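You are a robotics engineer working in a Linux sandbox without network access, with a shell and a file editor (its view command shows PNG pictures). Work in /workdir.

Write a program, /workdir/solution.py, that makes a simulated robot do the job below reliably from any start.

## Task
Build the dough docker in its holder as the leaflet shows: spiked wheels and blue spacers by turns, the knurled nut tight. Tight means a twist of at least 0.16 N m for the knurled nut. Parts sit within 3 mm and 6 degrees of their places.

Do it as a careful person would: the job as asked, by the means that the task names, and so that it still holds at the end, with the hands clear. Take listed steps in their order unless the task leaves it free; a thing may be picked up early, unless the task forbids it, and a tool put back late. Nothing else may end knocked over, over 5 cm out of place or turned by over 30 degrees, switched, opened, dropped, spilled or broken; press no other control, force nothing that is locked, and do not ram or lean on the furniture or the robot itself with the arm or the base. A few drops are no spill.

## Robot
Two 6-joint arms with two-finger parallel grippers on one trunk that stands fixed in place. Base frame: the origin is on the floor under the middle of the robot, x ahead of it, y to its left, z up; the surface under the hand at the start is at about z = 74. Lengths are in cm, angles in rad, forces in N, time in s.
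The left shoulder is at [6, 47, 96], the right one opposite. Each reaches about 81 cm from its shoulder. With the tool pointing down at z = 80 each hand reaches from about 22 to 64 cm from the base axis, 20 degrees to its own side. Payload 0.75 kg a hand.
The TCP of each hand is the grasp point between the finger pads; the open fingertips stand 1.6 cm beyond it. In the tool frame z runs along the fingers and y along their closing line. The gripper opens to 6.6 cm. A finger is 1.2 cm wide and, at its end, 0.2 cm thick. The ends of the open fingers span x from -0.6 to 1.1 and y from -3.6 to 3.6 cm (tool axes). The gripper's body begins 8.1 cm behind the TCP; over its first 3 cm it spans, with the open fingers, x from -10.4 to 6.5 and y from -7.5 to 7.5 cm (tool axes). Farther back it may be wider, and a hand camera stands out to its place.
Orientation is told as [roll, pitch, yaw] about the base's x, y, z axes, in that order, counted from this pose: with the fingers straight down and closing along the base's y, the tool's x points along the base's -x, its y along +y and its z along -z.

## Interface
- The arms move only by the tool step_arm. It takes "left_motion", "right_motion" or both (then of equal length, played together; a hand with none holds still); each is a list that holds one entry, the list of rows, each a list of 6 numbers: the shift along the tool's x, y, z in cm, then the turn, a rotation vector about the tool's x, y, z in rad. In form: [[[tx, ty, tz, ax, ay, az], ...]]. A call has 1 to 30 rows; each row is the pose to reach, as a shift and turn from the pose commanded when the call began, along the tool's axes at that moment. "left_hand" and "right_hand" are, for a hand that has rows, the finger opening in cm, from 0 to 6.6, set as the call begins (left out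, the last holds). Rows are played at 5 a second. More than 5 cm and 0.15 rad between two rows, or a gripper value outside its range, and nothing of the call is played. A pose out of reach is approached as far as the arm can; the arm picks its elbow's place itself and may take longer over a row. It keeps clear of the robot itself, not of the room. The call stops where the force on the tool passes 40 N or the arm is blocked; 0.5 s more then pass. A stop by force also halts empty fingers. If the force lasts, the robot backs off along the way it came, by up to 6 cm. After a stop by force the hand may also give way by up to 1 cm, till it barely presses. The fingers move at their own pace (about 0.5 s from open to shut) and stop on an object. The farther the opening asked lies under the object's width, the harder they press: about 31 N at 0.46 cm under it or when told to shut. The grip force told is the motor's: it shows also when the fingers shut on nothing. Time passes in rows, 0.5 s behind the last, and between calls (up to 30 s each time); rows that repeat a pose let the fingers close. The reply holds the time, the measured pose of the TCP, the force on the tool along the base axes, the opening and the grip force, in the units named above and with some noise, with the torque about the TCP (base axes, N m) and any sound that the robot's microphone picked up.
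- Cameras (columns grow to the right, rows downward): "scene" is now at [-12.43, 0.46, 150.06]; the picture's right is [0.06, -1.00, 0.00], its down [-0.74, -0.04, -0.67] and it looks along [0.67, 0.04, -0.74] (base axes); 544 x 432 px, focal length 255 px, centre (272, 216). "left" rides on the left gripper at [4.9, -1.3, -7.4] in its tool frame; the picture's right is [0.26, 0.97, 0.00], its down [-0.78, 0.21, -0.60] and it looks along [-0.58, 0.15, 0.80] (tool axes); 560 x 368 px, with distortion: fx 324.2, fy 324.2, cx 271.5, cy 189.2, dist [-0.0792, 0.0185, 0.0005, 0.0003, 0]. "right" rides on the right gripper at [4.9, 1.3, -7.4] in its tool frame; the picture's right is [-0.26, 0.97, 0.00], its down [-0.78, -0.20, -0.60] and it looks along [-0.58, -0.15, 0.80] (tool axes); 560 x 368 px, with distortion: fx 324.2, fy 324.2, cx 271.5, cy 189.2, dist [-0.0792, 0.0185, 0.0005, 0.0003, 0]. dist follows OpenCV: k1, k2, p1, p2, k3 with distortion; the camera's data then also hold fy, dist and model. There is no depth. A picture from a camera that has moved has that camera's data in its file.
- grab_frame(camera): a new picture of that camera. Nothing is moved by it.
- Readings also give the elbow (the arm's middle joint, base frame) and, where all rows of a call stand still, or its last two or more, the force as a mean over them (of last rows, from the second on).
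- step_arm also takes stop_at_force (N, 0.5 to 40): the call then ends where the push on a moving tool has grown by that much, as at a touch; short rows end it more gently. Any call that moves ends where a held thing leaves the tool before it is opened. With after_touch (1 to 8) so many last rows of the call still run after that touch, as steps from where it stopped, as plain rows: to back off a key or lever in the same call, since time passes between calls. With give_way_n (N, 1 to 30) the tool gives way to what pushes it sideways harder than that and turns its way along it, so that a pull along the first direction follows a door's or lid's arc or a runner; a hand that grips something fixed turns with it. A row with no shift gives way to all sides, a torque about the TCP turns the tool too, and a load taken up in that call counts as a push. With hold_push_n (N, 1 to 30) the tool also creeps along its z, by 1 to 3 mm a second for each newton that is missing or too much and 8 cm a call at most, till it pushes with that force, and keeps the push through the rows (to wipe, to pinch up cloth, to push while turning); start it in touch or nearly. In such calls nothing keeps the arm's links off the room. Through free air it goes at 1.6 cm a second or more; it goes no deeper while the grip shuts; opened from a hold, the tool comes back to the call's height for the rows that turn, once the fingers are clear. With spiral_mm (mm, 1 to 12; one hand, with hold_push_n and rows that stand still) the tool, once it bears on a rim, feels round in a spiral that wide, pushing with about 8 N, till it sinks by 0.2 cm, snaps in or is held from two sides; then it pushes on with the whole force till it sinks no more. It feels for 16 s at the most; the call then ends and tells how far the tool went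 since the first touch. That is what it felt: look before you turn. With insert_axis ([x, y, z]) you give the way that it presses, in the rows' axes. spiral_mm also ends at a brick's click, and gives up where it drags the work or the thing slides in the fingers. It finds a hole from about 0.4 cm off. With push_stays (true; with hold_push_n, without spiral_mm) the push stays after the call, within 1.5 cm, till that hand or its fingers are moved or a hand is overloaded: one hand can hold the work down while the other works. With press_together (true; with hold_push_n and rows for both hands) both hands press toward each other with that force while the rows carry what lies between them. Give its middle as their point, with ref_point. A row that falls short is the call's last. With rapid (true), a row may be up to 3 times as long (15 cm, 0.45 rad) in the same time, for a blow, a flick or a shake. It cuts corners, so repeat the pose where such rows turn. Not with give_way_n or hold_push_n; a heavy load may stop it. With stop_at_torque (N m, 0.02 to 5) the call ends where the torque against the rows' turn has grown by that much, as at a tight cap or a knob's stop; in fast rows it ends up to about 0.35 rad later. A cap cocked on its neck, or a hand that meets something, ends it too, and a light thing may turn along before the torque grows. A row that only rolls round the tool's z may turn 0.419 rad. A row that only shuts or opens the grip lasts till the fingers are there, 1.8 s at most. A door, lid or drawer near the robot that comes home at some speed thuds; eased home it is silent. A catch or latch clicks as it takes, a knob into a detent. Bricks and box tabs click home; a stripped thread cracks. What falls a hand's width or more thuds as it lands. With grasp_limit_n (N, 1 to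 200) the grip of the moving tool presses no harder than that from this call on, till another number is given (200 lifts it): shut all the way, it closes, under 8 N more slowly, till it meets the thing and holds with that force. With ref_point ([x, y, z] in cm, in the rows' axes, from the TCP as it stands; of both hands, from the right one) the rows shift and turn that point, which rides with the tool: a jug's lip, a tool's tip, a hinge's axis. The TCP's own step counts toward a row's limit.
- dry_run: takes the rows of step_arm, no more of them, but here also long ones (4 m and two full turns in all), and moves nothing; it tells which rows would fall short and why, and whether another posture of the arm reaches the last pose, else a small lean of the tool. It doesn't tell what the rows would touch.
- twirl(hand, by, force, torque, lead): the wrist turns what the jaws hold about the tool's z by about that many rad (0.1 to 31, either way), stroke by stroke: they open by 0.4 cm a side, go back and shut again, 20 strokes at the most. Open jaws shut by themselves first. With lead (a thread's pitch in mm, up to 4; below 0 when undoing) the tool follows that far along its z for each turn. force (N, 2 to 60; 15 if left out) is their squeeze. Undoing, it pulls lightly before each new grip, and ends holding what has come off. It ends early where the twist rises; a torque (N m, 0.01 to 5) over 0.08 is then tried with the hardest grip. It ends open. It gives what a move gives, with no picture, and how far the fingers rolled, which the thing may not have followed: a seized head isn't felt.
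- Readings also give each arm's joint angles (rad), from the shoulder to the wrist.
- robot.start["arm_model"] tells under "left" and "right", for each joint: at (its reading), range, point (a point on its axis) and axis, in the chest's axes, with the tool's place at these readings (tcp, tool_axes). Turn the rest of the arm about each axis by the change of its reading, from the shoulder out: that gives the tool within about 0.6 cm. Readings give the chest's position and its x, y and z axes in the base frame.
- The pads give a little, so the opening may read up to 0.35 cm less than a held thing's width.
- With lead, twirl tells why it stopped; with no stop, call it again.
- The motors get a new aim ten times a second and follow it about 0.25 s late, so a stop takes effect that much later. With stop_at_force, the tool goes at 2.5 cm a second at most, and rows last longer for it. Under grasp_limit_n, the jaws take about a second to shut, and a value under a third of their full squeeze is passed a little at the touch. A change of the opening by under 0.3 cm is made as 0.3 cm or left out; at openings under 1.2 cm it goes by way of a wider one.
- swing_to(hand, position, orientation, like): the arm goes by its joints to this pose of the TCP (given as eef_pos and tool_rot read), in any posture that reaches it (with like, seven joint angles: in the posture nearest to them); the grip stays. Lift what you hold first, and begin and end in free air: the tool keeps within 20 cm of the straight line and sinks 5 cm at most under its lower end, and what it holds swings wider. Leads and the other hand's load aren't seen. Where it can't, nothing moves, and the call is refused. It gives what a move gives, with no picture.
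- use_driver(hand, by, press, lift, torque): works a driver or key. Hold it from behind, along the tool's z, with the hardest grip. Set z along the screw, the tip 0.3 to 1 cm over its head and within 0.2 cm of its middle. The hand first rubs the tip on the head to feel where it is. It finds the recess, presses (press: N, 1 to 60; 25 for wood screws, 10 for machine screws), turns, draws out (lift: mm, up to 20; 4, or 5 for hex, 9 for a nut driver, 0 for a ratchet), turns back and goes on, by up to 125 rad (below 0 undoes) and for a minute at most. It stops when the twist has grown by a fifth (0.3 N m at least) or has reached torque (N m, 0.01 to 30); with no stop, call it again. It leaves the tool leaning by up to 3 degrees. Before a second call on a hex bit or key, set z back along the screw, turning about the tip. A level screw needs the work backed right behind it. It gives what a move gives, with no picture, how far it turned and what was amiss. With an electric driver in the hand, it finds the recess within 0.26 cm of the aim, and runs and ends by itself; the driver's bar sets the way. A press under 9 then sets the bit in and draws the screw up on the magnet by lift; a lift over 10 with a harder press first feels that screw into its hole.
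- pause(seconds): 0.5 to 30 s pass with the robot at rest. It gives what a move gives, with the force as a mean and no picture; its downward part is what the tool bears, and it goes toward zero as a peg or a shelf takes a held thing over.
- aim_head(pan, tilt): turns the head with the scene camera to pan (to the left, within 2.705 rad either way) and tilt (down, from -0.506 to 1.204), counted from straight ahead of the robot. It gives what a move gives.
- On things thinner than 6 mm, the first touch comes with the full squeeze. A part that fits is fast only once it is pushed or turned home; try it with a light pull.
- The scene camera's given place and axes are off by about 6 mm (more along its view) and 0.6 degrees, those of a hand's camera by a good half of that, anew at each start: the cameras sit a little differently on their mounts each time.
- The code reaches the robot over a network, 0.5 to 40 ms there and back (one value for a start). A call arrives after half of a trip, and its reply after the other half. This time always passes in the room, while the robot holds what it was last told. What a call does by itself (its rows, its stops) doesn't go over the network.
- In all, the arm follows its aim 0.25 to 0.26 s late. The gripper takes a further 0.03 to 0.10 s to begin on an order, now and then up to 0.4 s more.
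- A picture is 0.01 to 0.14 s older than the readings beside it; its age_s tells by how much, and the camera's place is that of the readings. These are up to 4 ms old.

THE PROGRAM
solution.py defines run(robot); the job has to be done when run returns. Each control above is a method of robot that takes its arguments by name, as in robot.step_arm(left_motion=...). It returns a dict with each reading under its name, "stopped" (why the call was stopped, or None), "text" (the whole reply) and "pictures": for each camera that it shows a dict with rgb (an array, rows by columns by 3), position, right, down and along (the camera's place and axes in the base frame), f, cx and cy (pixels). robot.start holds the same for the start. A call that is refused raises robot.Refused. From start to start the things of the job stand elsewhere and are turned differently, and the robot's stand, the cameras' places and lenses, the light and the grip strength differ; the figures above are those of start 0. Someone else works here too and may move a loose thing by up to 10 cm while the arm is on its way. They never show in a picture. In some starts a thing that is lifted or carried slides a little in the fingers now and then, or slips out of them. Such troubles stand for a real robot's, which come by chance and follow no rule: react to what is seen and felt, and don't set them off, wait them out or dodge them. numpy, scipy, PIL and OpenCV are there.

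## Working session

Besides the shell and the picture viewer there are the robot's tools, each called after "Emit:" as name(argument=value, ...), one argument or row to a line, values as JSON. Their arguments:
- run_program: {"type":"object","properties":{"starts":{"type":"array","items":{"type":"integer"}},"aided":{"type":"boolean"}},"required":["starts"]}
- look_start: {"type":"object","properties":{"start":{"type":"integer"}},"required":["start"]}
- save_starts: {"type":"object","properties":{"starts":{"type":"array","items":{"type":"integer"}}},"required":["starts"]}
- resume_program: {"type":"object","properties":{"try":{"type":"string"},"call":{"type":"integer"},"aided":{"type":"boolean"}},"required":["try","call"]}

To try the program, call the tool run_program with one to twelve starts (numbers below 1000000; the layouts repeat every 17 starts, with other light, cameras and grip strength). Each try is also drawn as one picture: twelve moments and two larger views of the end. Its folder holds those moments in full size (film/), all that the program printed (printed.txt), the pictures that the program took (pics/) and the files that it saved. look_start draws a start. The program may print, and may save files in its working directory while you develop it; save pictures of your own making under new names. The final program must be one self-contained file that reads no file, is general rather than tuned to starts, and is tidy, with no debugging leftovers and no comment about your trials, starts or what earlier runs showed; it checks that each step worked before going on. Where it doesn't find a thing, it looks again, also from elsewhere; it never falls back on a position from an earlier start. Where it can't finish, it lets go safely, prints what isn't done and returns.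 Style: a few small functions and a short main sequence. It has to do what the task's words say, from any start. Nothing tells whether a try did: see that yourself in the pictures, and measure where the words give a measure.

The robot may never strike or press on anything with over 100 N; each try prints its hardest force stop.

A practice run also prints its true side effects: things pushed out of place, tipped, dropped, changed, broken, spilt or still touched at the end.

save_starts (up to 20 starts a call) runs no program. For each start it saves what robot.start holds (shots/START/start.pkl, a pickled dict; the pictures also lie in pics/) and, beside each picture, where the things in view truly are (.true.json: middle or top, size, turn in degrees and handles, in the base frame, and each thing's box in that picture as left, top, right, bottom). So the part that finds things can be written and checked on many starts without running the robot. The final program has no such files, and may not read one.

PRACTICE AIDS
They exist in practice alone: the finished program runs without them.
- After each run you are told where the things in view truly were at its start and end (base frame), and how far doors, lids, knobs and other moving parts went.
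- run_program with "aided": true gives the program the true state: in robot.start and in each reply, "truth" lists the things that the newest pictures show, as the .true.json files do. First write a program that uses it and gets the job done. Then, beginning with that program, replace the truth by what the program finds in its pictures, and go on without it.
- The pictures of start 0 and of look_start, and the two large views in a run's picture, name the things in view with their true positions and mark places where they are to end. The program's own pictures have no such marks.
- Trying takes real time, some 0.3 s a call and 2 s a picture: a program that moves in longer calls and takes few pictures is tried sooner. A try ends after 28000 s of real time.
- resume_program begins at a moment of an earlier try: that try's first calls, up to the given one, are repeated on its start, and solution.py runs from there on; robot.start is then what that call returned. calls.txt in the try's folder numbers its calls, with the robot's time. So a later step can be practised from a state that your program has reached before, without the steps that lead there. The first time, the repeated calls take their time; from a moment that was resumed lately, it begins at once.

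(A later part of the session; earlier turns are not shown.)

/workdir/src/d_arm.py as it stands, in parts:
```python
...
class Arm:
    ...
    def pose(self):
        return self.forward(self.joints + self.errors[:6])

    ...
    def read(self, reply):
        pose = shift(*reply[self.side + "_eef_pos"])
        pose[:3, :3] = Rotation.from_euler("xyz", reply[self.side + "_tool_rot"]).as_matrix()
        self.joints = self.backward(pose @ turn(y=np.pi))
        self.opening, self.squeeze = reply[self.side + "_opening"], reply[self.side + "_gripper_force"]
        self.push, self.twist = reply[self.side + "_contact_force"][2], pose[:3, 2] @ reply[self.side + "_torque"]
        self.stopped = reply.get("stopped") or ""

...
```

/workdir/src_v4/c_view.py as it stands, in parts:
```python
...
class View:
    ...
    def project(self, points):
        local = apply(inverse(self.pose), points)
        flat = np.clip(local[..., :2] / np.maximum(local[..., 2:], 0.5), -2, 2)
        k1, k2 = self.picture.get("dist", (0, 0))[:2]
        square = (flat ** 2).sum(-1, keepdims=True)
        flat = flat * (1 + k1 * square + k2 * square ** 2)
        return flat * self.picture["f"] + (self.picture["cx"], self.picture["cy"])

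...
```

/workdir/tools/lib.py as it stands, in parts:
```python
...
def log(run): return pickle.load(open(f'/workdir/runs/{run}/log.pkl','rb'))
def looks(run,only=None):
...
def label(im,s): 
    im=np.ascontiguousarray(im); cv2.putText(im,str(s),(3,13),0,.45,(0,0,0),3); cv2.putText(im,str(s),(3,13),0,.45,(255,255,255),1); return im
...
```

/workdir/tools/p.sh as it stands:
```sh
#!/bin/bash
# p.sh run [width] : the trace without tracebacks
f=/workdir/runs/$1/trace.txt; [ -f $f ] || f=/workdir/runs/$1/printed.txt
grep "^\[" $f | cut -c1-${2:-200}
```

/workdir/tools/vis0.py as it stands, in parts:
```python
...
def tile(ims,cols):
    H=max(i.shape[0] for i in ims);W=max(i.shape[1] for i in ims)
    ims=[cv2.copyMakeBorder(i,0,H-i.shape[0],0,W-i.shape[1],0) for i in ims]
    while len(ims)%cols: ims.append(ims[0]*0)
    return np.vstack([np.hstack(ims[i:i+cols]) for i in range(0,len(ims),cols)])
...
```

```bash
cd /workdir && tools/p.sh 040_start24 220 | awk -F'[[ ]' '$2>=305' | head -60; echo; tools/p.sh 040_start5 220 | awk -F'[[ ]' '$2>=335' | head -60; cat tools/see2.py tools/lib.py
```

```text
[308 424s]   tops_stack True ([44.8, 6.5, 88.8], -89.0, 0) ([44.1, -2.4, 83.2], -94.0, 0)
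[308 424s] == mark put on wheel 5
[310 427s]   measure left lean 0.44 nut [30.11  0.9  73.94] moved 0.0 true ([30.3, 0.8, 74.7], 18.0, 0)
[316 434s]   land [ 0.02  0.07 -0.11] [-0.8, 1.8, -0.2] [(1.65, 0.3), (0.27, 2.5), (-0.02, 1.5), (-0.02, 6.9)]
[317 435s]   shut_on 2.7 2.55 32.5
[318 436s]   !! step_arm stopped in row 5 (left hand): the held thing left the tool; the commanded pose is now the measured one []
[319 438s] SETBACK something slipped out of the left hand @ attempt>fit_nut>seat>seat_nut>fetch>pick>slide>follow>play
[321 442s]   locate_holder [44.17 -0.78] -94.2 true ([44.3, -0.9, 79.4], -94.0, 0)
[323 448s]   learn_from_holder True {13: 0.92}
[323 448s]   calibrate right [44.2  -0.75] -94.3 true ([44.3, -0.9, 79.4], -94.0, 0)
[323 448s]   search True {'nut': 1}
[326 458s]   topple {1: 0.58, 2: 0.31} ([31.1, 2.7, 75.4], -8.0, 90)
[326 458s] SETBACK the nut is not where it was @ attempt>fit_nut>seat>seat_nut>fetch>pick>measure
[328 464s]   locate_holder [44.21 -0.77] -94.3 true ([44.3, -0.9, 79.4], -94.0, 0)
[330 470s]   learn_from_holder True {13: 0.91}
[330 470s]   calibrate right [44.21 -0.77] -94.3 true ([44.3, -0.9, 79.4], -94.0, 0)
[330 470s]   search True {'nut': 1}
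[333 481s]   topple {1: 0.59, 2: 0.28} ([31.1, 2.7, 75.4], -8.0, 90)
[333 481s] SETBACK the nut is not where it was @ attempt>fit_nut>seat>seat_nut>fetch>pick>measure
[335 488s]   locate_holder [44.17 -0.77] -94.3 true ([44.3, -0.9, 79.4], -94.0, 0)
[337 494s]   learn_from_holder True {13: 0.91}
[337 494s]   calibrate right [44.15 -0.79] -94.2 true ([44.3, -0.9, 79.4], -94.0, 0)
[337 494s]   search True {'nut': 1}
[340 504s]   topple {1: 0.46, 2: 0.25, 14: 0.13} ([31.1, 2.7, 75.4], -8.0, 90)
[340 504s] SETBACK the nut is not where it was @ attempt>fit_nut>seat>seat_nut>fetch>pick>measure
[342 510s]   locate_holder [44.18 -0.8 ] -94.1 true ([44.3, -0.9, 79.4], -94.0, 0)
[344 516s]   learn_from_holder True {13: 0.91}
[344 516s]   calibrate right [44.19 -0.82] -94.2 true ([44.3, -0.9, 79.4], -94.0, 0)
[344 516s]   search True {'nut': 1}
[347 526s]   topple {1: 0.44, 2: 0.42, 14: 0.42} ([31.1, 2.7, 75.4], -8.0, 90)
[347 526s] SETBACK the nut is not where it was @ attempt>fit_nut>seat>seat_nut>fetch>pick>measure
[349 533s]   locate_holder [44.17 -0.81] -94.1 true ([44.3, -0.9, 79.4], -94.0, 0)
[351 539s]   learn_from_holder True {13: 0.93}
[351 539s]   calibrate right [44.18 -0.84] -94.2 true ([44.3, -0.9, 79.4], -94.0, 0)
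[351 539s]   search True {'nut': 1}
[355 549s]     sink 0.17 [0.02 0.16 0.17] [0.3, -0.3, 1.3] 
[357 552s]   topple {1: 0.73, 2: 0.33} ([31.7, 5.1, 75.3], -11.0, 90)
[357 552s] SETBACK the nut is not where it was @ attempt>fit_nut>seat>seat_nut>fetch>pick>measure
[359 556s]   locate_holder [44.17 -0.84] -94.2 true ([44.3, -0.9, 79.4], -94.0, 0)
[361 560s]   learn_from_holder True {13: 0.87}
[361 560s]   calibrate right [44.28 -0.72] -94.0 true ([44.3, -0.9, 79.4], -94.0, 0)
[361 560s]   search True {'nut': 1}
[364 569s]   topple {1: 0.66, 2: 0.36, 14: 0.11} ([31.7, 5.1, 75.3], -11.0, 90)
[364 569s] SETBACK the nut is not where it was @ attempt>fit_nut>seat>seat_nut>fetch>pick>measure
[364 569s] end; real 1046 cpu 49

[335 500s]   find_tip [41.44  5.42 91.04] off [-0.12 -0.11 -0.16] score 0.48
[335 500s]   aim_at_tip left 0.45 {14: 0.85} [-0.19 -0.    1.76] ([38.6, 1.5, 95.3], 29.0, 1) ([43.4, -3.6, 83.2], -81.0, 0)
[341 506s]   settle False [-0.05 -0.16 -0.1 ]
[342 507s]     sink 0.6 [ 0.19 -0.14  0.6 ] [0.3, -0.3, 3.7] 
[347 511s]   find_tip [41.42  5.44 91.09] off [-0.14 -0.1  -0.11] score 0.48
[347 511s]   aim_at_tip left 0.44 {14: 0.8} [-0.22  0.    1.71] ([38.7, 1.8, 95.0], 29.0, 5) ([43.4, -3.6, 83.2], -81.0, 0)
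[350 514s]   settle True [-0.01  0.05 -0.05]
[351 515s]     sink 0.22 [-0.05 -0.1   0.22] [0.7, 0.1, 2.0] 
[352 516s]     sink 0.28 [-0.   -0.13  0.28] [-0.4, -1.5, 0.7] 
[352 516s]   way_upright -0.16 0.05
[353 518s]     sink 0.28 [ 0.06 -0.08  0.28] [0.5, -1.1, 1.0] 
[354 519s]     sink 0.33 [ 0.19 -0.05  0.33] [-0.9, -1.5, 1.7] 
[358 524s]   tops_stack True ([42.0, 5.2, 86.5], 30.0, 0) ([43.5, -3.7, 83.2], -81.0, 0)
[358 524s] == mark put on wheel 4
[361 536s]   topple {1: 0, 2: 0} ([36.0, 5.7, 74.5], -8.0, 0)
[361 536s] SETBACK the spacer is not where it was @ attempt>thread_part>fetch>move_part>pick>measure
[363 542s]   locate_holder [42.85 -1.88] -80.5 true ([43.2, -2.2, 79.4], -81.0, 0)
[365 547s]   learn_from_holder True {13: 0.85}
[365 547s]   calibrate right [42.94 -1.88] -80.3 true ([43.2, -2.2, 79.4], -81.0, 0)
[365 547s]   search True {'spacer': 1, 'nut': 1, 'wheel': 1}
[368 558s]   topple {1: 0, 2: 0} ([36.0, 5.7, 74.5], -8.0, 0)
[368 558s] SETBACK the spacer is not where it was @ attempt>thread_part>fetch>move_part>pick>measure
[370 564s]   locate_holder [42.9  -1.87] -80.4 true ([43.2, -2.2, 79.4], -81.0, 0)
[372 569s]   learn_from_holder True {13: 0.87}
[372 569s]   calibrate right [42.92 -1.85] -80.3 true ([43.2, -2.2, 79.4], -81.0, 0)
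[372 569s]   search True {'spacer': 1, 'nut': 1, 'wheel': 1}
[374 576s]   topple {1: 0, 2: 0} ([36.0, 5.7, 74.5], -8.0, 0)
[374 576s] SETBACK the spacer is not where it was @ attempt>thread_part>fetch>move_part>pick>measure
[376 580s]   locate_holder [42.92 -1.86] -80.3 true ([43.2, -2.2, 79.4], -81.0, 0)
[378 586s]   learn_from_holder True {13: 0.86}
[378 586s]   calibrate right [42.95 -1.88] -80.2 true ([43.2, -2.2, 79.4], -81.0, 0)
[378 586s]   search True {'spacer': 1, 'nut': 1, 'wheel': 1}
[381 596s]   topple {1: 0, 2: 0} ([36.0, 5.7, 74.5], -8.0, 0)
[381 596s] SETBACK the spacer is not where it was @ attempt>thread_part>fetch>move_part>pick>measure
[383 600s]   locate_holder [42.93 -1.87] -80.4 true ([43.2, -2.2, 79.4], -81.0, 0)
[385 605s]   learn_from_holder True {13: 0.92}
[385 605s]   calibrate right [42.99 -1.86] -80.3 true ([43.2, -2.2, 79.4], -81.0, 0)
[385 605s]   search True {'spacer': 1, 'nut': 1, 'wheel': 1}
[388 617s]   topple {1: 0, 2: 0} ([36.0, 5.7, 74.5], -8.0, 0)
[388 617s] SETBACK the spacer is not where it was @ attempt>thread_part>fetch>move_part>pick>measure
[390 623s]   locate_holder [42.94 -1.85] -80.3 true ([43.2, -2.2, 79.4], -81.0, 0)
[392 629s]   learn_from_holder True {13: 0.87}
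[392 629s]   calibrate right [42.96 -1.86] -80.3 true ([43.2, -2.2, 79.4], -81.0, 0)
[392 629s]   search True {'spacer': 1, 'nut': 1, 'wheel': 1}
[395 637s]   topple {1: 0, 2: 0} ([36.0, 5.7, 74.5], -8.0, 0)
[395 637s] SETBACK the spacer is not where it was @ attempt>thread_part>fetch>move_part>pick>measure
[397 643s]   locate_holder [42.95 -1.85] -80.3 true ([43.2, -2.2, 79.4], -81.0, 0)
[399 649s]   learn_from_holder True {13: 0.85}
[399 649s]   calibrate right [42.98 -1.85] -80.2 true ([43.2, -2.2, 79.4], -81.0, 0)
[399 649s]   search True {'spacer': 1, 'nut': 1, 'wheel': 1}
[402 660s]   topple {1: 0, 2: 0} ([36.0, 5.7, 74.5], -8.0, 0)
[402 660s] SETBACK the spacer is not where it was @ attempt>thread_part>fetch>move_part>pick>measure
[402 660s] end; real 1180 cpu 66
# see2.py run n1,n2,.. callers scale cols [x0 y0 x1 y1]
import sys
exec(open('/workdir/tools/lib.py').read())
run=sys.argv[1]; ns=[int(x) for x in sys.argv[2].split(',')]; who=sys.argv[3].split(',') if sys.argv[3] else None; sc=float(sys.argv[4]); cols=int(sys.argv[5]); box=[int(int(x)*sc) for x in sys.argv[6:10]]
L=log(run); V=looks(run,ns); ims=[]
for n,v in V.items():
    im=cv2.resize(v.picture['rgb'][:,:,::-1],None,fx=sc,fy=sc,interpolation=cv2.INTER_CUBIC); best={}
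    for e in L:
        if e[0]=='fit' and e[1]==n and (who is None or e[9] in who):
            key=(e[9],len(e[5]),tuple(np.round(e[7][:2,3]/6)) if e[9]=='note' else 0)
            if key not in best or e[8]>=best[key][8]: best[key]=e
    txt=[]
    for key,e in best.items():
        v.pose=e[3]; v.hidden=np.frombuffer(zlib.decompress(e[4]),np.uint8).reshape(v.hidden.shape)
        if key[0]!='note' or e[8]>.3: show(v,[Solid(*s) for s in e[5]],e[7],sc,im=im,crop=False)
        if key[0]!='note': txt.append(f'{key[0][:9]} {e[8]:.2f}')
    if box: im=im[box[1]:box[3],box[0]:box[2]]
    ims.append(label(im[::-1,::-1],f'{n} {v.side} '+' '.join(txt)))
cv2.imwrite('/workdir/v/a.png',tile(ims,cols))
import sys,json,glob,pickle,time; sys.path.insert(0,'/workdir/tools')
exec(''.join(open(f).read() for f in sorted(glob.glob('/workdir/src/[a-y]_*.py'))))
from vis0 import tile
np.set_printoptions(precision=2,suppress=True,linewidth=170)
def load(f):
    pic=json.load(open(f+'.json')); pic['rgb']=cv2.imread(f+'.png')[:,:,::-1].copy(); return View(pic,camera_pose(pic))
def show(v,solids,pose,sc=3,span=2,pad=15,im=None,crop=True):
    if im is None: im=cv2.resize(v.picture['rgb'][:,:,::-1],None,fx=sc,fy=sc,interpolation=cv2.INTER_CUBIC)
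    f=v.edges(solids,pose,span)
    if not f: return im
    P,px,n,g=f; u=v.project(P)
    for a,b,k in zip(u,px,g):
        cv2.circle(im,tuple(map(int,np.round(((a+.5)*sc-.5)*16))),12,(0,0,255) if k and norm(a-b)<1.2 else (0,255,255),-1,cv2.LINE_AA,4)
    if not crop: return im
    lo=np.maximum(u.min(0)-pad,0).astype(int)*sc; hi=(u.max(0)+pad).astype(int)*sc
    return im[lo[1]:hi[1],lo[0]:hi[0]]
class Fake:
    def __init__(s,start): s.start=start
def start(s): return pickle.load(open(f'/workdir/shots/{s}/start.pkl','rb'))
def things(s):
    th={}
    for f in glob.glob(f'/workdir/shots/{s}/pics/*.true.json'):
        for t in json.load(open(f))['things']: th[(t['name'],tuple(t['centre']))]=t
    return list(th.values())
import zlib,os
def log(run): return pickle.load(open(f'/workdir/runs/{run}/log.pkl','rb'))
def looks(run,only=None):
    out={}; L=[e for e in log(run) if e[0]=='look']
    for side in ('left','right'):
        E=[e for e in L if e[2]==side]; F=sorted(glob.glob(f'/workdir/runs/{run}/pics/*_{side}.png'),key=lambda f:int(f.split('/')[-1].split('_')[0]))
        for e,f in zip(E,F[len(F)-len(E):]):
            _,n,side,joints,opening,pose,tcp,pic,truth=e
            if only is not None and n not in only: continue
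            v=View(dict(pic,rgb=cv2.imread(f)[:,:,::-1].copy()),pose); v.hide(finger_solids(opening),tcp)
            v.side,v.joints,v.tcp,v.truth,v.opening,v.n,v.file=side,joints,tcp,truth,opening,n,f; out[n]=v
    return dict(sorted(out.items()))
def label(im,s): 
    im=np.ascontiguousarray(im); cv2.putText(im,str(s),(3,13),0,.45,(0,0,0),3); cv2.putText(im,str(s),(3,13),0,.45,(255,255,255),1); return im
def bundle(views,model,m,msig,poses,spread,spans=(10,6,4,3,2,2),extra=None):
    m0=np.array(m,float); m=m0.copy(); N=len(m); X=np.zeros((len(views),6))
    for span in spans:
        obs=[]
        S=model(m); dS=[model(m+1e-3*e) for e in np.eye(N)]
        C=np.vstack([s.corners for s in S]); dC=np.array([np.vstack([s.corners for s in d])-C for d in dS])/1e-3
        for v,p,x in zip(views,poses,X):
            T=p@moved(x); rows=[]
            for k,s in enumerate(S):
                if s.edge is None: continue
                only=[t if j==k else t._replace(edge=None) for j,t in enumerate(S)]
                f=v.edges(only,T,span)
                if not f: continue
                P,px,n,g=f; P=apply(inverse(T),P[g])
                if not len(P): continue
                # point on segment between two corners
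                c=s.corners; off=sum(len(t.corners) for t in S[:k]); loc=apply(inverse(v.pose)@T,c); h=cv2.convexHull((loc[:,:2]/loc[:,2:]*324).astype(np.float32),returnPoints=False)[:,0]; h2=np.roll(h,-1)
                d=c[h2]-c[h]; t=np.clip(((P[:,None]-c[h])*d).sum(2)/((d*d).sum(1)+1e-12),0,1); e=norm(c[h]+t[...,None]*d-P[:,None],axis=2).argmin(1); t=t[np.arange(len(P)),e][:,None]
                rows.append((P,dC[:,off+h[e]]*(1-t)+dC[:,off+h2[e]]*t,px[g],n[g]))
            obs.append((np.vstack([r[0] for r in rows]),np.concatenate([r[1] for r in rows],1),np.vstack([r[2] for r in rows]),np.vstack([r[3] for r in rows])))
        mm=m.copy()
        def res(z):
            r=[]
            for v,p,x,(P,dP,px,n) in zip(views,poses,z[N:].reshape(-1,6),obs):
                r.append(((v.project(apply(p@moved(x),P+np.tensordot(z[:N]-mm,dP,1)))-px)*n).sum(1))
            return np.concatenate(r)
        z=np.r_[m,X.ravel()]; pr=1/np.r_[msig,np.tile(spread,len(views))]**2; z0=np.r_[m0,X.ravel()*0]
        for it in range(4):
            r=res(z); J=np.array([res(z+1e-5*e)-r for e in np.eye(len(z))])/1e-5; W=J/(1+(r/(span/3))**2)**2
            Cv=inverse(W@J.T+np.diag(pr)); z=z-Cv@(W@r+pr*(z-z0))
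        m=z[:N]; X=z[N:].reshape(-1,6); print(span,round(float(np.median(abs(res(z)))),2),m)
    print('sd',np.sqrt(np.diag(Cv))[:N]*.5)
    return m,[p@moved(x) for p,x in zip(poses,X)]
def checkpoint(run,n):
    if 'restore' not in globals():
        h=open('/workdir/dev/harness.py').read(); exec(h.replace('View.fit=fit_logged','').replace('Arm.look=look_logged','').replace('def run(robot)','def run_(robot)').replace('precision=2','precision=3'),globals())
    return restore(None,open(f'/workdir/runs/{run}/cp_{n}.bin','rb').read())
```

```bash
cd /workdir && python3 tools/see2.py 040_start24 326,340,347,353,364 topple 1.3 3 2>&1 | tail -3; cp v/a.png v/b.png; python3 tools/see2.py 040_start5 361,368,374,381,395,402 "" 1.2 3 2>&1 | tail -3
```

```text
(no output)
```

View /workdir/v/b.png

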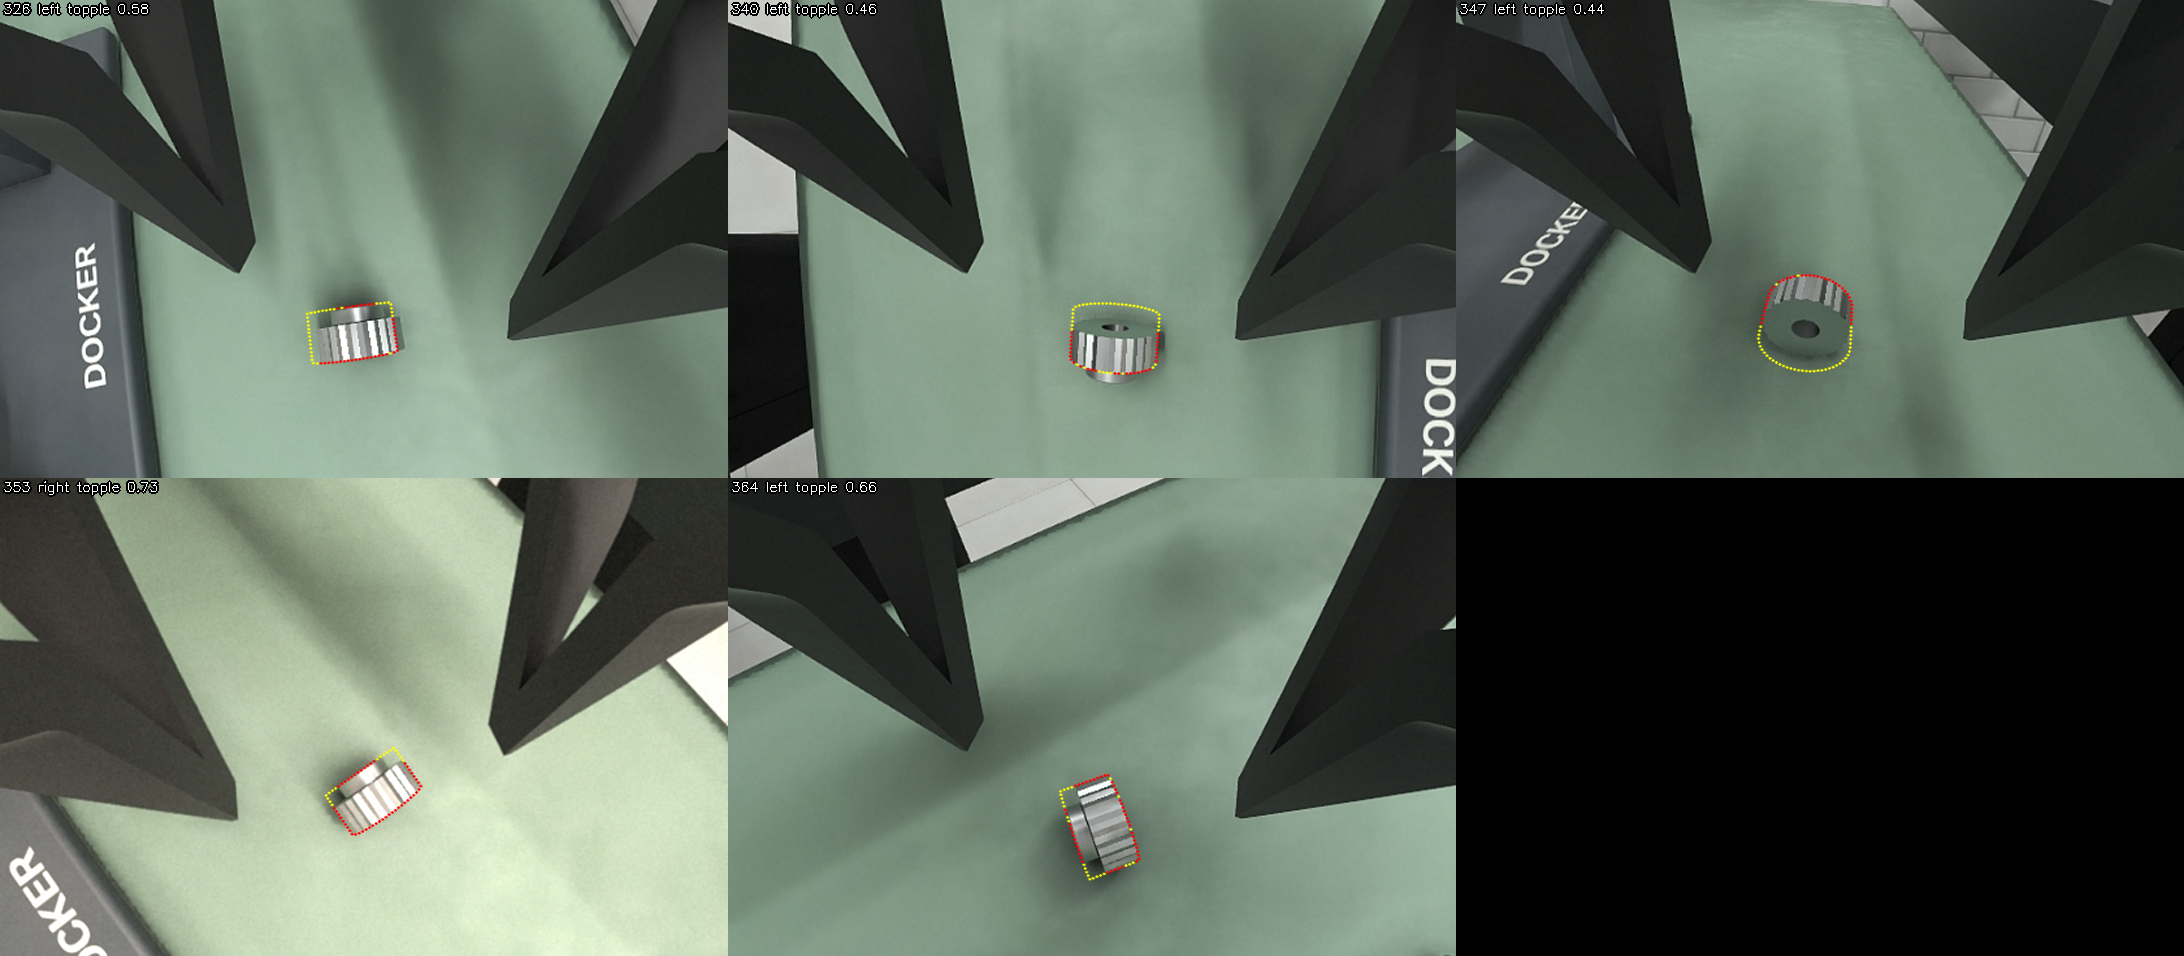

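View /workdir/v/a.png

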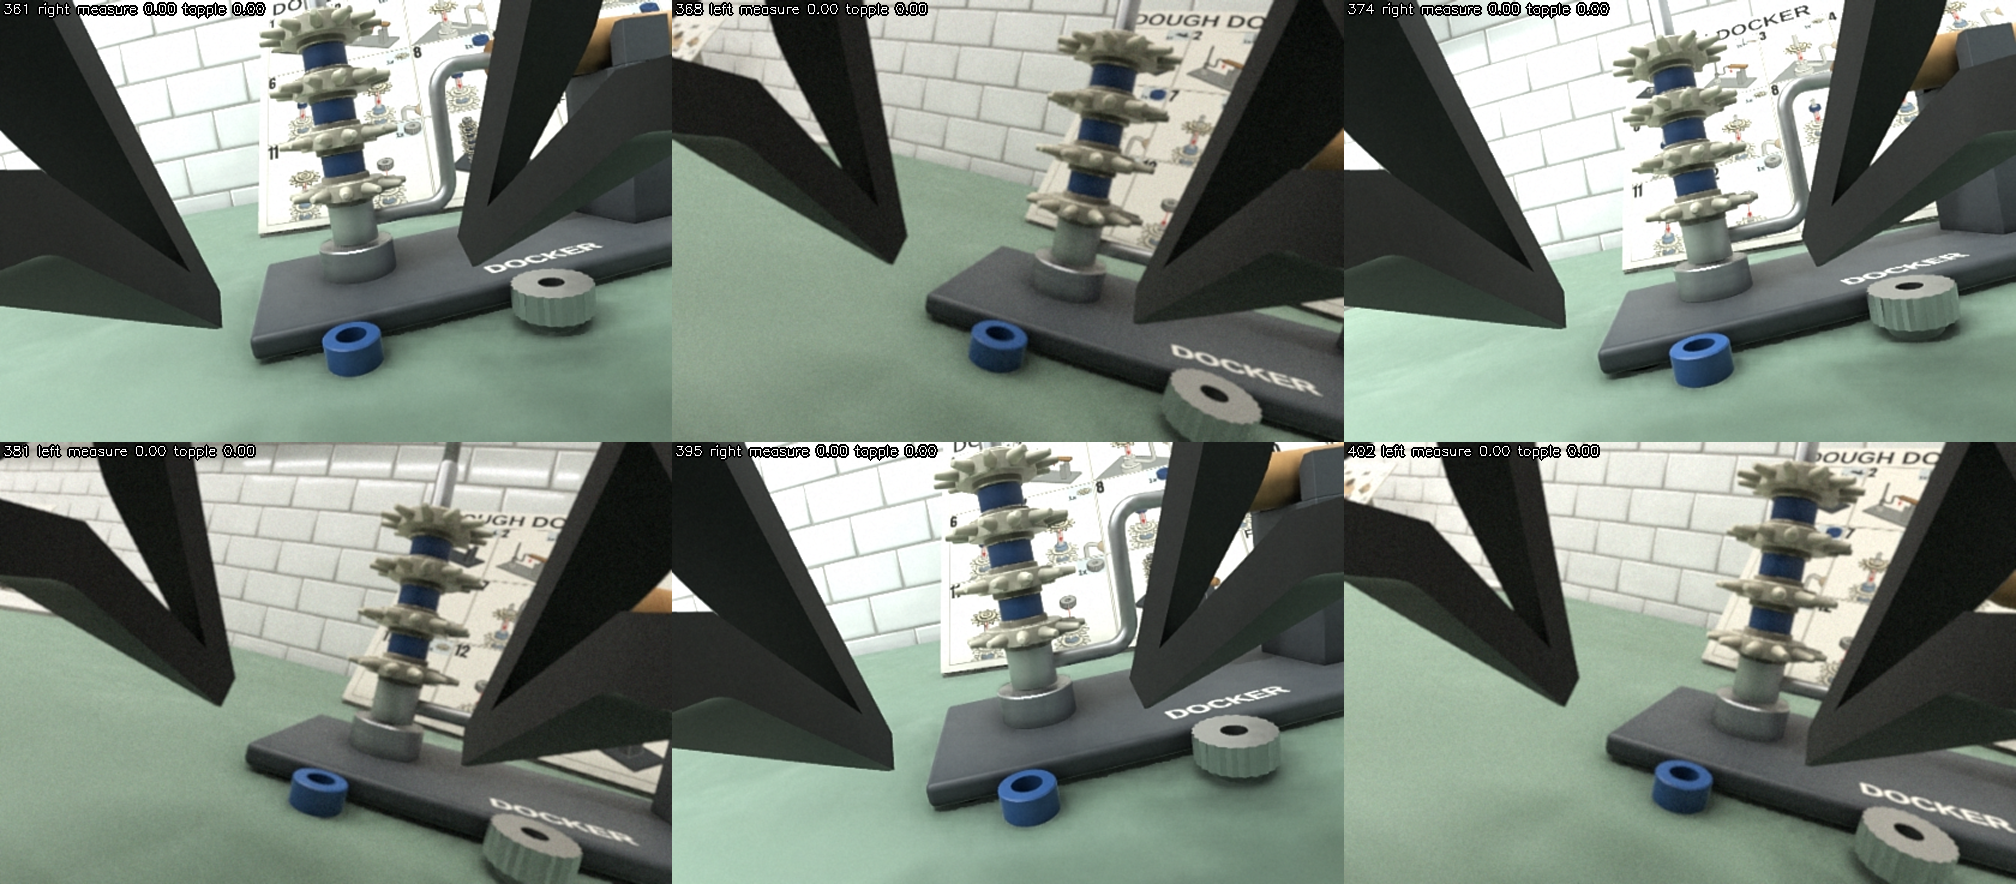

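```bash
cd /workdir && cat > tools/t30.py <<'EOF'
import sys
exec(open('/workdir/tools/lib.py').read())
run=sys.argv[1]; ns=[int(x) for x in sys.argv[2].split(',')]
L=log(run); V=looks(run,ns); ims=[]
for n,v in V.items():
    e=[e for e in L if e[0]=='fit' and e[1]==n][-1]
    h=np.frombuffer(zlib.decompress(e[4]),np.uint8).reshape(v.hidden.shape)
    im=v.picture['rgb'][:,:,::-1].copy(); im[h>0]=im[h>0]*.5+(0,0,120)
    print(n,v.pose[:3,3],e[6][:3,3],v.project(e[6][:3,3]))
    ims.append(label(im[::-1,::-1],n))
cv2.imwrite('/workdir/v/a.png',tile(ims,3))
EOF
python3 tools/t30.py 040_start5 361,368,374; tools/p.sh 040_start5 220 | head -60
```

```text
361 [23.42  4.58 81.31] [35.6   6.69 75.14] [288.26  89.09]
368 [23.59  0.95 81.55] [35.26  6.96 74.78] [310.39  94.06]
374 [23.27  3.96 79.71] [35.54  6.65 75.18] [283.95  81.39]
[6 6s]   locate_holder [46.95 -5.61] -94.1 true ([46.2, -6.5, 79.4], -94.0, 0)
[8 14s]   learn_from_holder True {4: 0.92}
[10 20s]   learn_from_holder True {4: 0.87}
[12 26s]   learn_from_holder True {4: 1.0}
[12 26s]   calibrate left [45.2  -6.74] -93.4 true ([46.2, -6.5, 79.4], -94.0, 0)
[15 37s]   learn_from_holder True {4: 0.97}
[18 46s]   learn_from_holder True {4: 0.77}
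[20 50s]   learn_from_holder True {4: 0.93}
[20 50s]   calibrate right [45.93 -6.17] -93.0 true ([46.2, -6.5, 79.4], -94.0, 0)
[20 50s]   search True {'frame': 1, 'wheel': 5, 'spacer': 4, 'nut': 1}
[20 50s] == mark find the things
[20 50s]   plan_pull [ 2. 12.  0.] []
[20 50s] pull [1. 6. 0.] [45.93 -6.17] -93.0 true ([46.2, -6.5, 79.4], -94.0, 0)
[30 72s]   land [ 0.05 -0.06 -0.18] [3.1, -4.6, -0.9] [(0.53, 0.2), (0.19, 2.2), (0.02, 1.3), (0.02, 5.4)]
[31 73s]   shut_on 3.6 3.5 21.6
[32 76s]   !! step_arm stopped in row 10 (left hand): the held thing left the tool; the commanded pose is now the measured one []
[36 82s]   locate_holder [45.07 -4.05] -91.0 true ([45.3, -4.4, 79.4], -91.0, 0)
[38 87s]   learn_from_holder True {4: 0.93}
[38 87s]   calibrate left [45.01 -4.12] -90.6 true ([45.3, -4.4, 79.4], -91.0, 0)
[38 87s]   pull [45.01 -4.12] -90.6 true ([45.3, -4.4, 79.4], -91.0, 0)
[38 87s]   plan_pull [-2.  4.  0.] [('wheel', array([38.81, 12.61]))]
[40 96s]   measure left lean 0.03 wheel [39.22 13.13 73.87] moved 0.7 true ([39.9, 12.9, 74.7], -126.0, 0)
[46 103s]   land [-0.01  0.06  0.01] [-2.0, 2.3, 0.4] [(1.56, 1.7), (0.31, 0.4), (-0.01, 4.6), (-0.02, 8.4)]
[47 104s]   shut_on 5.6 5.35 16.5
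[54 113s]   land [-0.01 -0.06 -0.18] [1.9, -1.6, -2.3] [(0.72, 1.2), (0.42, 1.2), (0.0, 1.4), (-0.03, 6.9)]
[56 116s]   put_down [38.98 18.94]
[56 116s]   plan_pull [-2.  4.  0.] []
[56 116s] pull [-2.  4.  0.] [45.01 -4.12] -90.6 true ([45.3, -4.4, 79.4], -91.0, 0)
[64 131s]   land [ 0.04 -0.01 -0.19] [-0.3, 0.2, -0.8] [(1.76, 1.3), (0.47, 1.2), (0.02, 0.7), (-0.03, 9.2)]
[65 133s]   shut_on 3.6 3.58 20.7
[66 136s]   !! step_arm stopped in row 9 (left hand): the held thing left the tool; the commanded pose is now the measured one []
[70 143s]   locate_holder [42.88 -1.84] -80.8 true ([43.2, -2.2, 79.4], -81.0, 0)
[72 148s]   learn_from_holder True {4: 0.85}
[72 148s]   calibrate left [42.81 -1.86] -80.4 true ([43.2, -2.2, 79.4], -81.0, 0)
[72 148s]   pull [42.81 -1.86] -80.4 true ([43.2, -2.2, 79.4], -81.0, 0)
[72 148s] == mark bring_holder
[75 158s]   measure right lean 0.25 frame [ 34.47 -33.13  73.86] moved 0.0 true ([34.9, -34.2, 75.3], -77.0, 88)
[80 164s]   land [-0.09 -0.16 -0.  ] [0.0, -1.1, -0.3] [(2.76, 1.0), (1.59, 0.7), (0.27, 1.9), (0.0, 4.8)]
[81 166s]   shut_on 2.6 2.5 20.3
[87 178s]   find_tip [ 33.43   8.83 102.68] off [-0.7  -0.14 -0.08] score 0.71
[93 185s]   land [ 0.05 -0.02 -0.11] [3.1, -4.2, 1.4] [(2.82, 0.6), (1.7, 2.5), (0.35, 1.5), (0.12, 0.6)]
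[94 186s]   shut_on 1.0 0.96 16.7
[97 191s]   hand_over 0.2 [28.95 16.68 94.61] ([30.0, 16.5, 94.5], 119.0, 3)
[97 191s] == mark hand_over
[101 208s]   sight_frame {4: 0.88, 8: 0.81} [-4.86 -2.55 10.05  0.4   2.36  3.25] in hand [-0.01 -0.09  0.15  0.85  1.65  3.12] seat [41.5   5.5  91.37] ([40.8, 0.7, 93.1], -78.0, 3)
[103 210s]   sight_frame {4: 0.81, 8: 0.74} [-2.96 -0.15  5.35 -0.14 -0.25  0.03] in hand [-0.03 -0.05  0.21  0.51  1.64  3.2 ] seat [41.51  5.48 91.27] ([42.9, -0.7, 88.6], -81.0, 0)
[110 220s]   sight_frame {4: 0.8, 8: 0.62} [ 0.46 -0.24 -0.58 -0.43 -2.2   0.59] in hand [-0.02 -0.05 -0.32  0.44 -0.94  4.1 ] seat [41.49  5.5  91.22] ([43.4, -3.5, 83.2], -81.0, 1)
[110 220s]   is_seated False None
[113 225s]   sight_frame {4: 0.89, 8: 0.74} [-3.    0.23  4.59  0.64  0.33  1.06] in hand [-0.    0.12  0.21  1.66  1.64  4.6 ] seat [41.49  5.51 91.25] ([43.3, -0.6, 87.8], -80.0, 2)
[120 234s]   sight_frame {4: 0.81, 8: 0.66} [ 0.22 -0.16 -0.32  0.73 -1.62  1.01] in hand [ 0.02 -0.16 -0.02  2.24  0.04  5.92] seat [41.53  5.49 91.23] ([43.4, -3.5, 83.3], -80.0, 1)
[120 234s]   is_seated True None
[126 243s]   find_tip [41.43  5.48 91.12] off [-0.12 -0.06 -0.08] score 0.6
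[126 243s] == mark set the frame in the holder
[128 246s]   measure left lean 0.45 wheel [46.63 24.13 74.04] moved 0.4 true ([47.4, 23.8, 74.7], 103.0, 0)
[134 252s]   land [-0.05  0.   -0.04] [-0.1, 0.0, -0.3] [(1.37, 1.1), (0.41, 1.6), (0.08, 1.8), (-0.03, 7.0)]
[135 254s]   shut_on 5.6 5.4 16.1
[140 259s]   find_tip [41.41  5.48 91.13] off [-0.14 -0.06 -0.07] score 0.6
[140 259s]   aim_at_tip left 0.44 {14: 0.86} [ 0.01 -0.    1.84] ([38.9, 1.4, 95.1], 60.0, 1) ([43.5, -3.5, 83.2], -81.0, 0)
[145 264s]   settle True [ 0.06  0.03 -0.04]
[146 265s]     sink 0.61 [ 0.23 -0.24  0.61] [0.2, -0.1, 4.9] 
```

View /workdir/v/a.png

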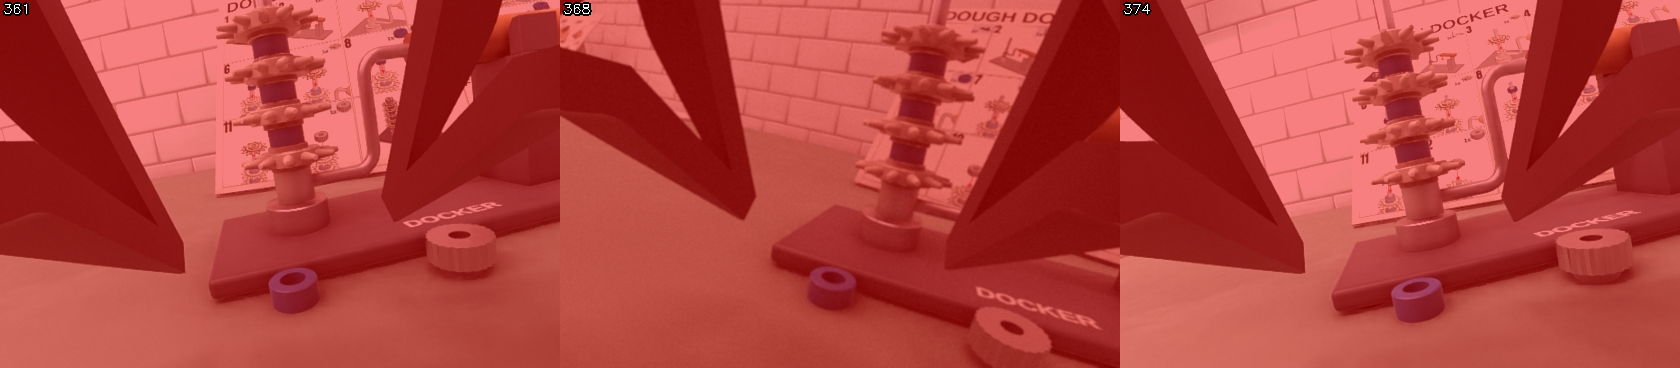

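```bash
cd /workdir && ctx(){ echo "=== $1"; tools/p.sh $1 190 | awk -F'[[ ]' -v a=$2 -v b=$3 '$2>=a && $2<=b'; }; ctx 040_start15 20 45; ctx 040_start15 155 200; ctx 040_start15 275 310; ctx 040_start15 432 452; ctx 040_start18 280 300; ctx 040_start18 355 395
```

```text
=== 040_start15
[21 51s]   learn_from_holder True {4: 0.95}
[21 51s]   calibrate right [47.54 -8.39] -149.8 true ([46.9, -8.3, 79.4], -150.0, 0)
[21 51s]   search True {'frame': 1, 'wheel': 5, 'spacer': 4, 'nut': 1}
[21 51s] == mark find the things
[21 51s]   plan_pull [-14.  12.   0.] [('spacer', array([30.96, -6.66])), ('wheel', array([43.77, 10.82]))]
[23 59s] SETBACK the spacer is not where it was @ attempt>set_frame>bring_holder>move_part>pick>measure
[25 64s]   locate_holder [47.57 -8.39] -149.9 true ([46.9, -8.3, 79.4], -150.0, 0)
[27 70s]   learn_from_holder True {4: 1.0}
[27 70s]   calibrate right [47.63 -8.44] -149.8 true ([46.9, -8.3, 79.4], -150.0, 0)
[27 70s]   search True {'wheel': 5, 'spacer': 4, 'frame': 1, 'nut': 1}
[27 70s]   plan_pull [-14.  12.   0.] [('spacer', array([37.01, -4.11])), ('wheel', array([43.88, 11.15]))]
[30 82s]   measure left lean 0.01 wheel [43.91 10.94 73.94] moved 0.2 true ([43.2, 11.0, 74.7], -76.0, 0)
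[36 89s]   land [ 0.04  0.01 -0.11] [0.6, -0.4, -0.5] [(1.6, 1.2), (0.39, 0.2), (0.06, -0.1), (0.03, 5.8)]
[37 91s]   shut_on 5.6 5.31 31.7
[44 100s]   land [-0.09 -0.01 -0.16] [-0.7, 0.8, -0.6] [(0.66, 0.4), (0.34, 1.7), (0.07, 0.6), (0.0, 4.5)]
=== 040_start15
[158 302s]   land [-0.02 -0.11 -0.05] [1.6, -2.0, -1.0] [(0.37, 1.0), (0.06, 1.7), (0.0, 5.1), (0.0, 9.3)]
[159 304s]   shut_on 5.6 5.36 32.1
[164 309s]   find_tip [40.53  5.2  91.1 ] off [-0.32  0.04 -0.1 ] score 0.7
[164 309s]   aim_at_tip left 0.45 {14: 0.87} [-0.05  0.    1.81] ([36.9, 1.5, 95.0], -90.0, 0) ([37.9, -3.4, 83.2], -104.0, 0)
[165 311s]   !! step_arm stopped in row 4 (left hand): the held thing left the tool; the commanded pose is now the measured one []
[166 312s] SETBACK something slipped out of the left hand @ attempt>thread_part>guide_down>slip_on>slide>follow>play
[168 318s]   locate_holder [38.86 -2.03] -104.4 true ([38.3, -2.0, 79.4], -104.0, 0)
[170 324s]   learn_from_holder True {12: 0.88}
[170 324s]   calibrate right [39.11 -2.  ] -103.7 true ([38.3, -2.0, 79.4], -104.0, 0)
=== 040_start15
[275 473s]   land [ 0.1   0.01 -0.18] [3.4, -2.8, -3.0] [(0.54, 0.0), (0.17, 1.2), (0.04, 1.8), (0.0, 4.6)]
[276 475s]   shut_on 5.6 5.33 32.3
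[281 480s]   find_tip [40.66  5.3  91.17] off [-0.23  0.01 -0.03] score 0.61
[281 480s]   aim_at_tip left 0.46 {14: 0.73} [0.05 0.01 1.74] ([36.0, 7.5, 95.9], -14.0, 169) ([37.9, -3.4, 83.2], -104.0, 0)
[287 488s]   settle False [ 0.02 -0.02  0.14]
[288 489s]     sink 0.23 [ 0.08 -0.05  0.23] [-0.3, -0.9, 1.0] 
[289 490s]     sink 0.17 [ 0.17 -0.1   0.17] [0.3, -0.6, 1.2] 
[289 490s]   way_upright -0.22 0.0
[290 491s]     sink 0.97 [ 0.48 -0.19  0.97] [1.6, 1.4, 9.7] 
[291 493s] SETBACK the wheel did not slide down the axle @ attempt>thread_part>guide_down
[293 497s]   locate_holder [38.89 -2.  ] -104.4 true ([38.3, -2.0, 79.4], -104.0, 0)
[295 502s]   learn_from_holder True {13: 0.83}
[295 502s]   calibrate right [39.1  -2.01] -103.7 true ([38.3, -2.0, 79.4], -104.0, 0)
[295 502s]   search True {'wheel': 3, 'spacer': 3, 'nut': 1}
[300 515s]   find_tip [40.62  5.21 91.11] off [-0.26 -0.07 -0.09] score 0.56
[300 515s]   aim_at_tip left 0.3 {14: 0.78} [ 0.13 -0.04  1.79] ([37.6, 1.3, 95.5], 61.0, 176) ([37.9, -3.4, 83.2], -104.0, 0)
[304 520s]   settle True [ 0.04 -0.07  0.05]
[305 521s]     sink 0.04 [-0.    0.01  0.04] [1.2, -0.8, 0.0] 
[306 522s]     sink 0.03 [ 0.04 -0.02  0.03] [0.0, -0.6, 0.4] 
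[306 522s]   way_upright -0.24 0.01
[307 524s]     sink 0.09 [0.05 0.01 0.09] [1.4, 0.1, 1.8] 
[308 525s]     sink 0.02 [0.06 0.03 0.02] [0.1, 0.4, 1.6] 
=== 040_start15
[433 686s]   tops_stack True ([40.1, 5.3, 86.5], 44.0, 0) ([37.9, -3.3, 83.2], -104.0, 0)
[433 686s] == mark put on wheel 4
[435 690s]   measure left lean 0.64 spacer [22.34 -4.46 73.9 ] moved 0.5 true ([21.6, -4.5, 74.5], 10.0, 0)
[438 693s]   !! step_arm None ["left hand out of reach, approached as far as the arm can: row 2 (row 2: the arm would meet the robot's body; short by 0.8 cm and 0.017 rad)"]
[439 694s]   !! step_arm None ["left hand out of reach, approached as far as the arm can: row 1 (row 1: the arm would meet the robot's body; short by 0.9 cm and 0.017 rad)"]
[439 694s]   land [0.45 0.49 0.91] [-1.2, 1.3, 0.7] [(1.34, 1.0), (0.35, 1.6), (0.0, 1.1)]
[442 698s] SETBACK the fingers did not get hold @ attempt>thread_part>fetch>pick>take>shut_on
[444 703s]   locate_holder [38.94 -1.99] -104.2 true ([38.3, -2.0, 79.4], -104.0, 0)
[446 708s]   learn_from_holder True {13: 0.82}
[446 708s]   calibrate right [39.17 -2.  ] -103.7 true ([38.3, -2.0, 79.4], -104.0, 0)
[446 708s]   search True {'spacer': 1, 'nut': 1, 'wheel': 1}
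[449 719s]   measure left lean -0.29 spacer [22.27 -4.57 73.77] moved 0.1 true ([21.6, -4.5, 74.5], 10.0, 0)
=== 040_start18
[280 435s]   tops_stack True ([37.4, 2.5, 84.1], 170.0, 0) ([35.5, 11.3, 83.2], 102.0, 0)
[280 435s] == mark put on wheel 3
[283 443s]   measure left lean 0.45 spacer [27.31  5.34 73.93] moved 0.4 true ([27.7, 5.2, 74.5], -3.0, 0)
[287 448s]   land [0.07 0.03 0.94] [2.0, -4.2, -1.6] [(1.17, -2.1), (0.64, -1.8), (-0.15, 1.5)]
[290 452s] SETBACK the fingers did not get hold @ attempt>thread_part>fetch>pick>take>shut_on
[292 457s]   locate_holder [35.55 10.13] 102.5 true ([35.8, 9.9, 79.4], 102.0, 0)
[294 460s]   learn_from_holder True {13: 0.96}
[294 460s]   calibrate left [35.59  9.99] 102.5 true ([35.8, 9.9, 79.4], 102.0, 0)
[294 460s]   search True {'wheel': 2, 'spacer': 2, 'nut': 1}
[296 465s]   measure left lean -0.3 spacer [27.39  5.27 74.03] moved 0.1 true ([27.7, 5.2, 74.5], -3.0, 0)
=== 040_start18
[357 538s]   tops_stack True ([37.5, 2.5, 86.5], 134.0, 0) ([35.5, 11.3, 83.2], 102.0, 0)
[357 538s] == mark put on wheel 4
[360 549s]   measure right lean -0.59 spacer [18.69 -2.36 73.95] moved 0.2 true ([18.9, -2.4, 74.5], 178.0, 0)
[364 553s]   land [ 0.01 -0.03  1.17] [2.6, 2.8, -1.0] [(0.68, -1.7), (0.1, -0.9), (-0.27, 1.1)]
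[367 558s] SETBACK the fingers did not get hold @ attempt>thread_part>fetch>move_part>pick>take>shut_on
[369 563s]   locate_holder [35.59 10.07] 102.4 true ([35.8, 9.9, 79.4], 102.0, 0)
[371 568s]   learn_from_holder True {13: 1.0}
[371 568s]   calibrate left [35.5   9.93] 102.6 true ([35.8, 9.9, 79.4], 102.0, 0)
[371 568s]   search True {'wheel': 1, 'spacer': 1, 'nut': 1}
[373 572s]   topple {1: 0, 2: 0.62} ([18.9, -2.4, 74.5], 178.0, 0)
[373 572s] SETBACK the spacer is not where it was @ attempt>thread_part>fetch>move_part>pick>measure
[375 578s]   locate_holder [35.55 10.01] 102.3 true ([35.8, 9.9, 79.4], 102.0, 0)
[377 582s]   learn_from_holder True {13: 0.98}
[377 582s]   calibrate left [35.55 10.03] 102.6 true ([35.8, 9.9, 79.4], 102.0, 0)
[381 588s]   search True {'wheel': 1, 'spacer': 1, 'nut': 1}
[384 597s]   measure right lean -0.61 spacer [18.68 -2.37 73.98] moved 0.4 true ([18.9, -2.4, 74.5], 178.0, 0)
[389 602s]   land [ 0.05 -0.08  0.41] [-0.6, -2.4, 0.6] [(1.45, -1.9), (0.76, -2.3), (0.21, 1.5), (-0.05, 2.0)]
[390 604s]   shut_on 2.0 1.74 28.0
[395 613s]   land [-0.13  0.    0.45] [0.1, -0.3, 0.5] [(5.05, -2.0), (4.4, -1.9), (0.23, 1.0), (-0.03, 1.7)]
```

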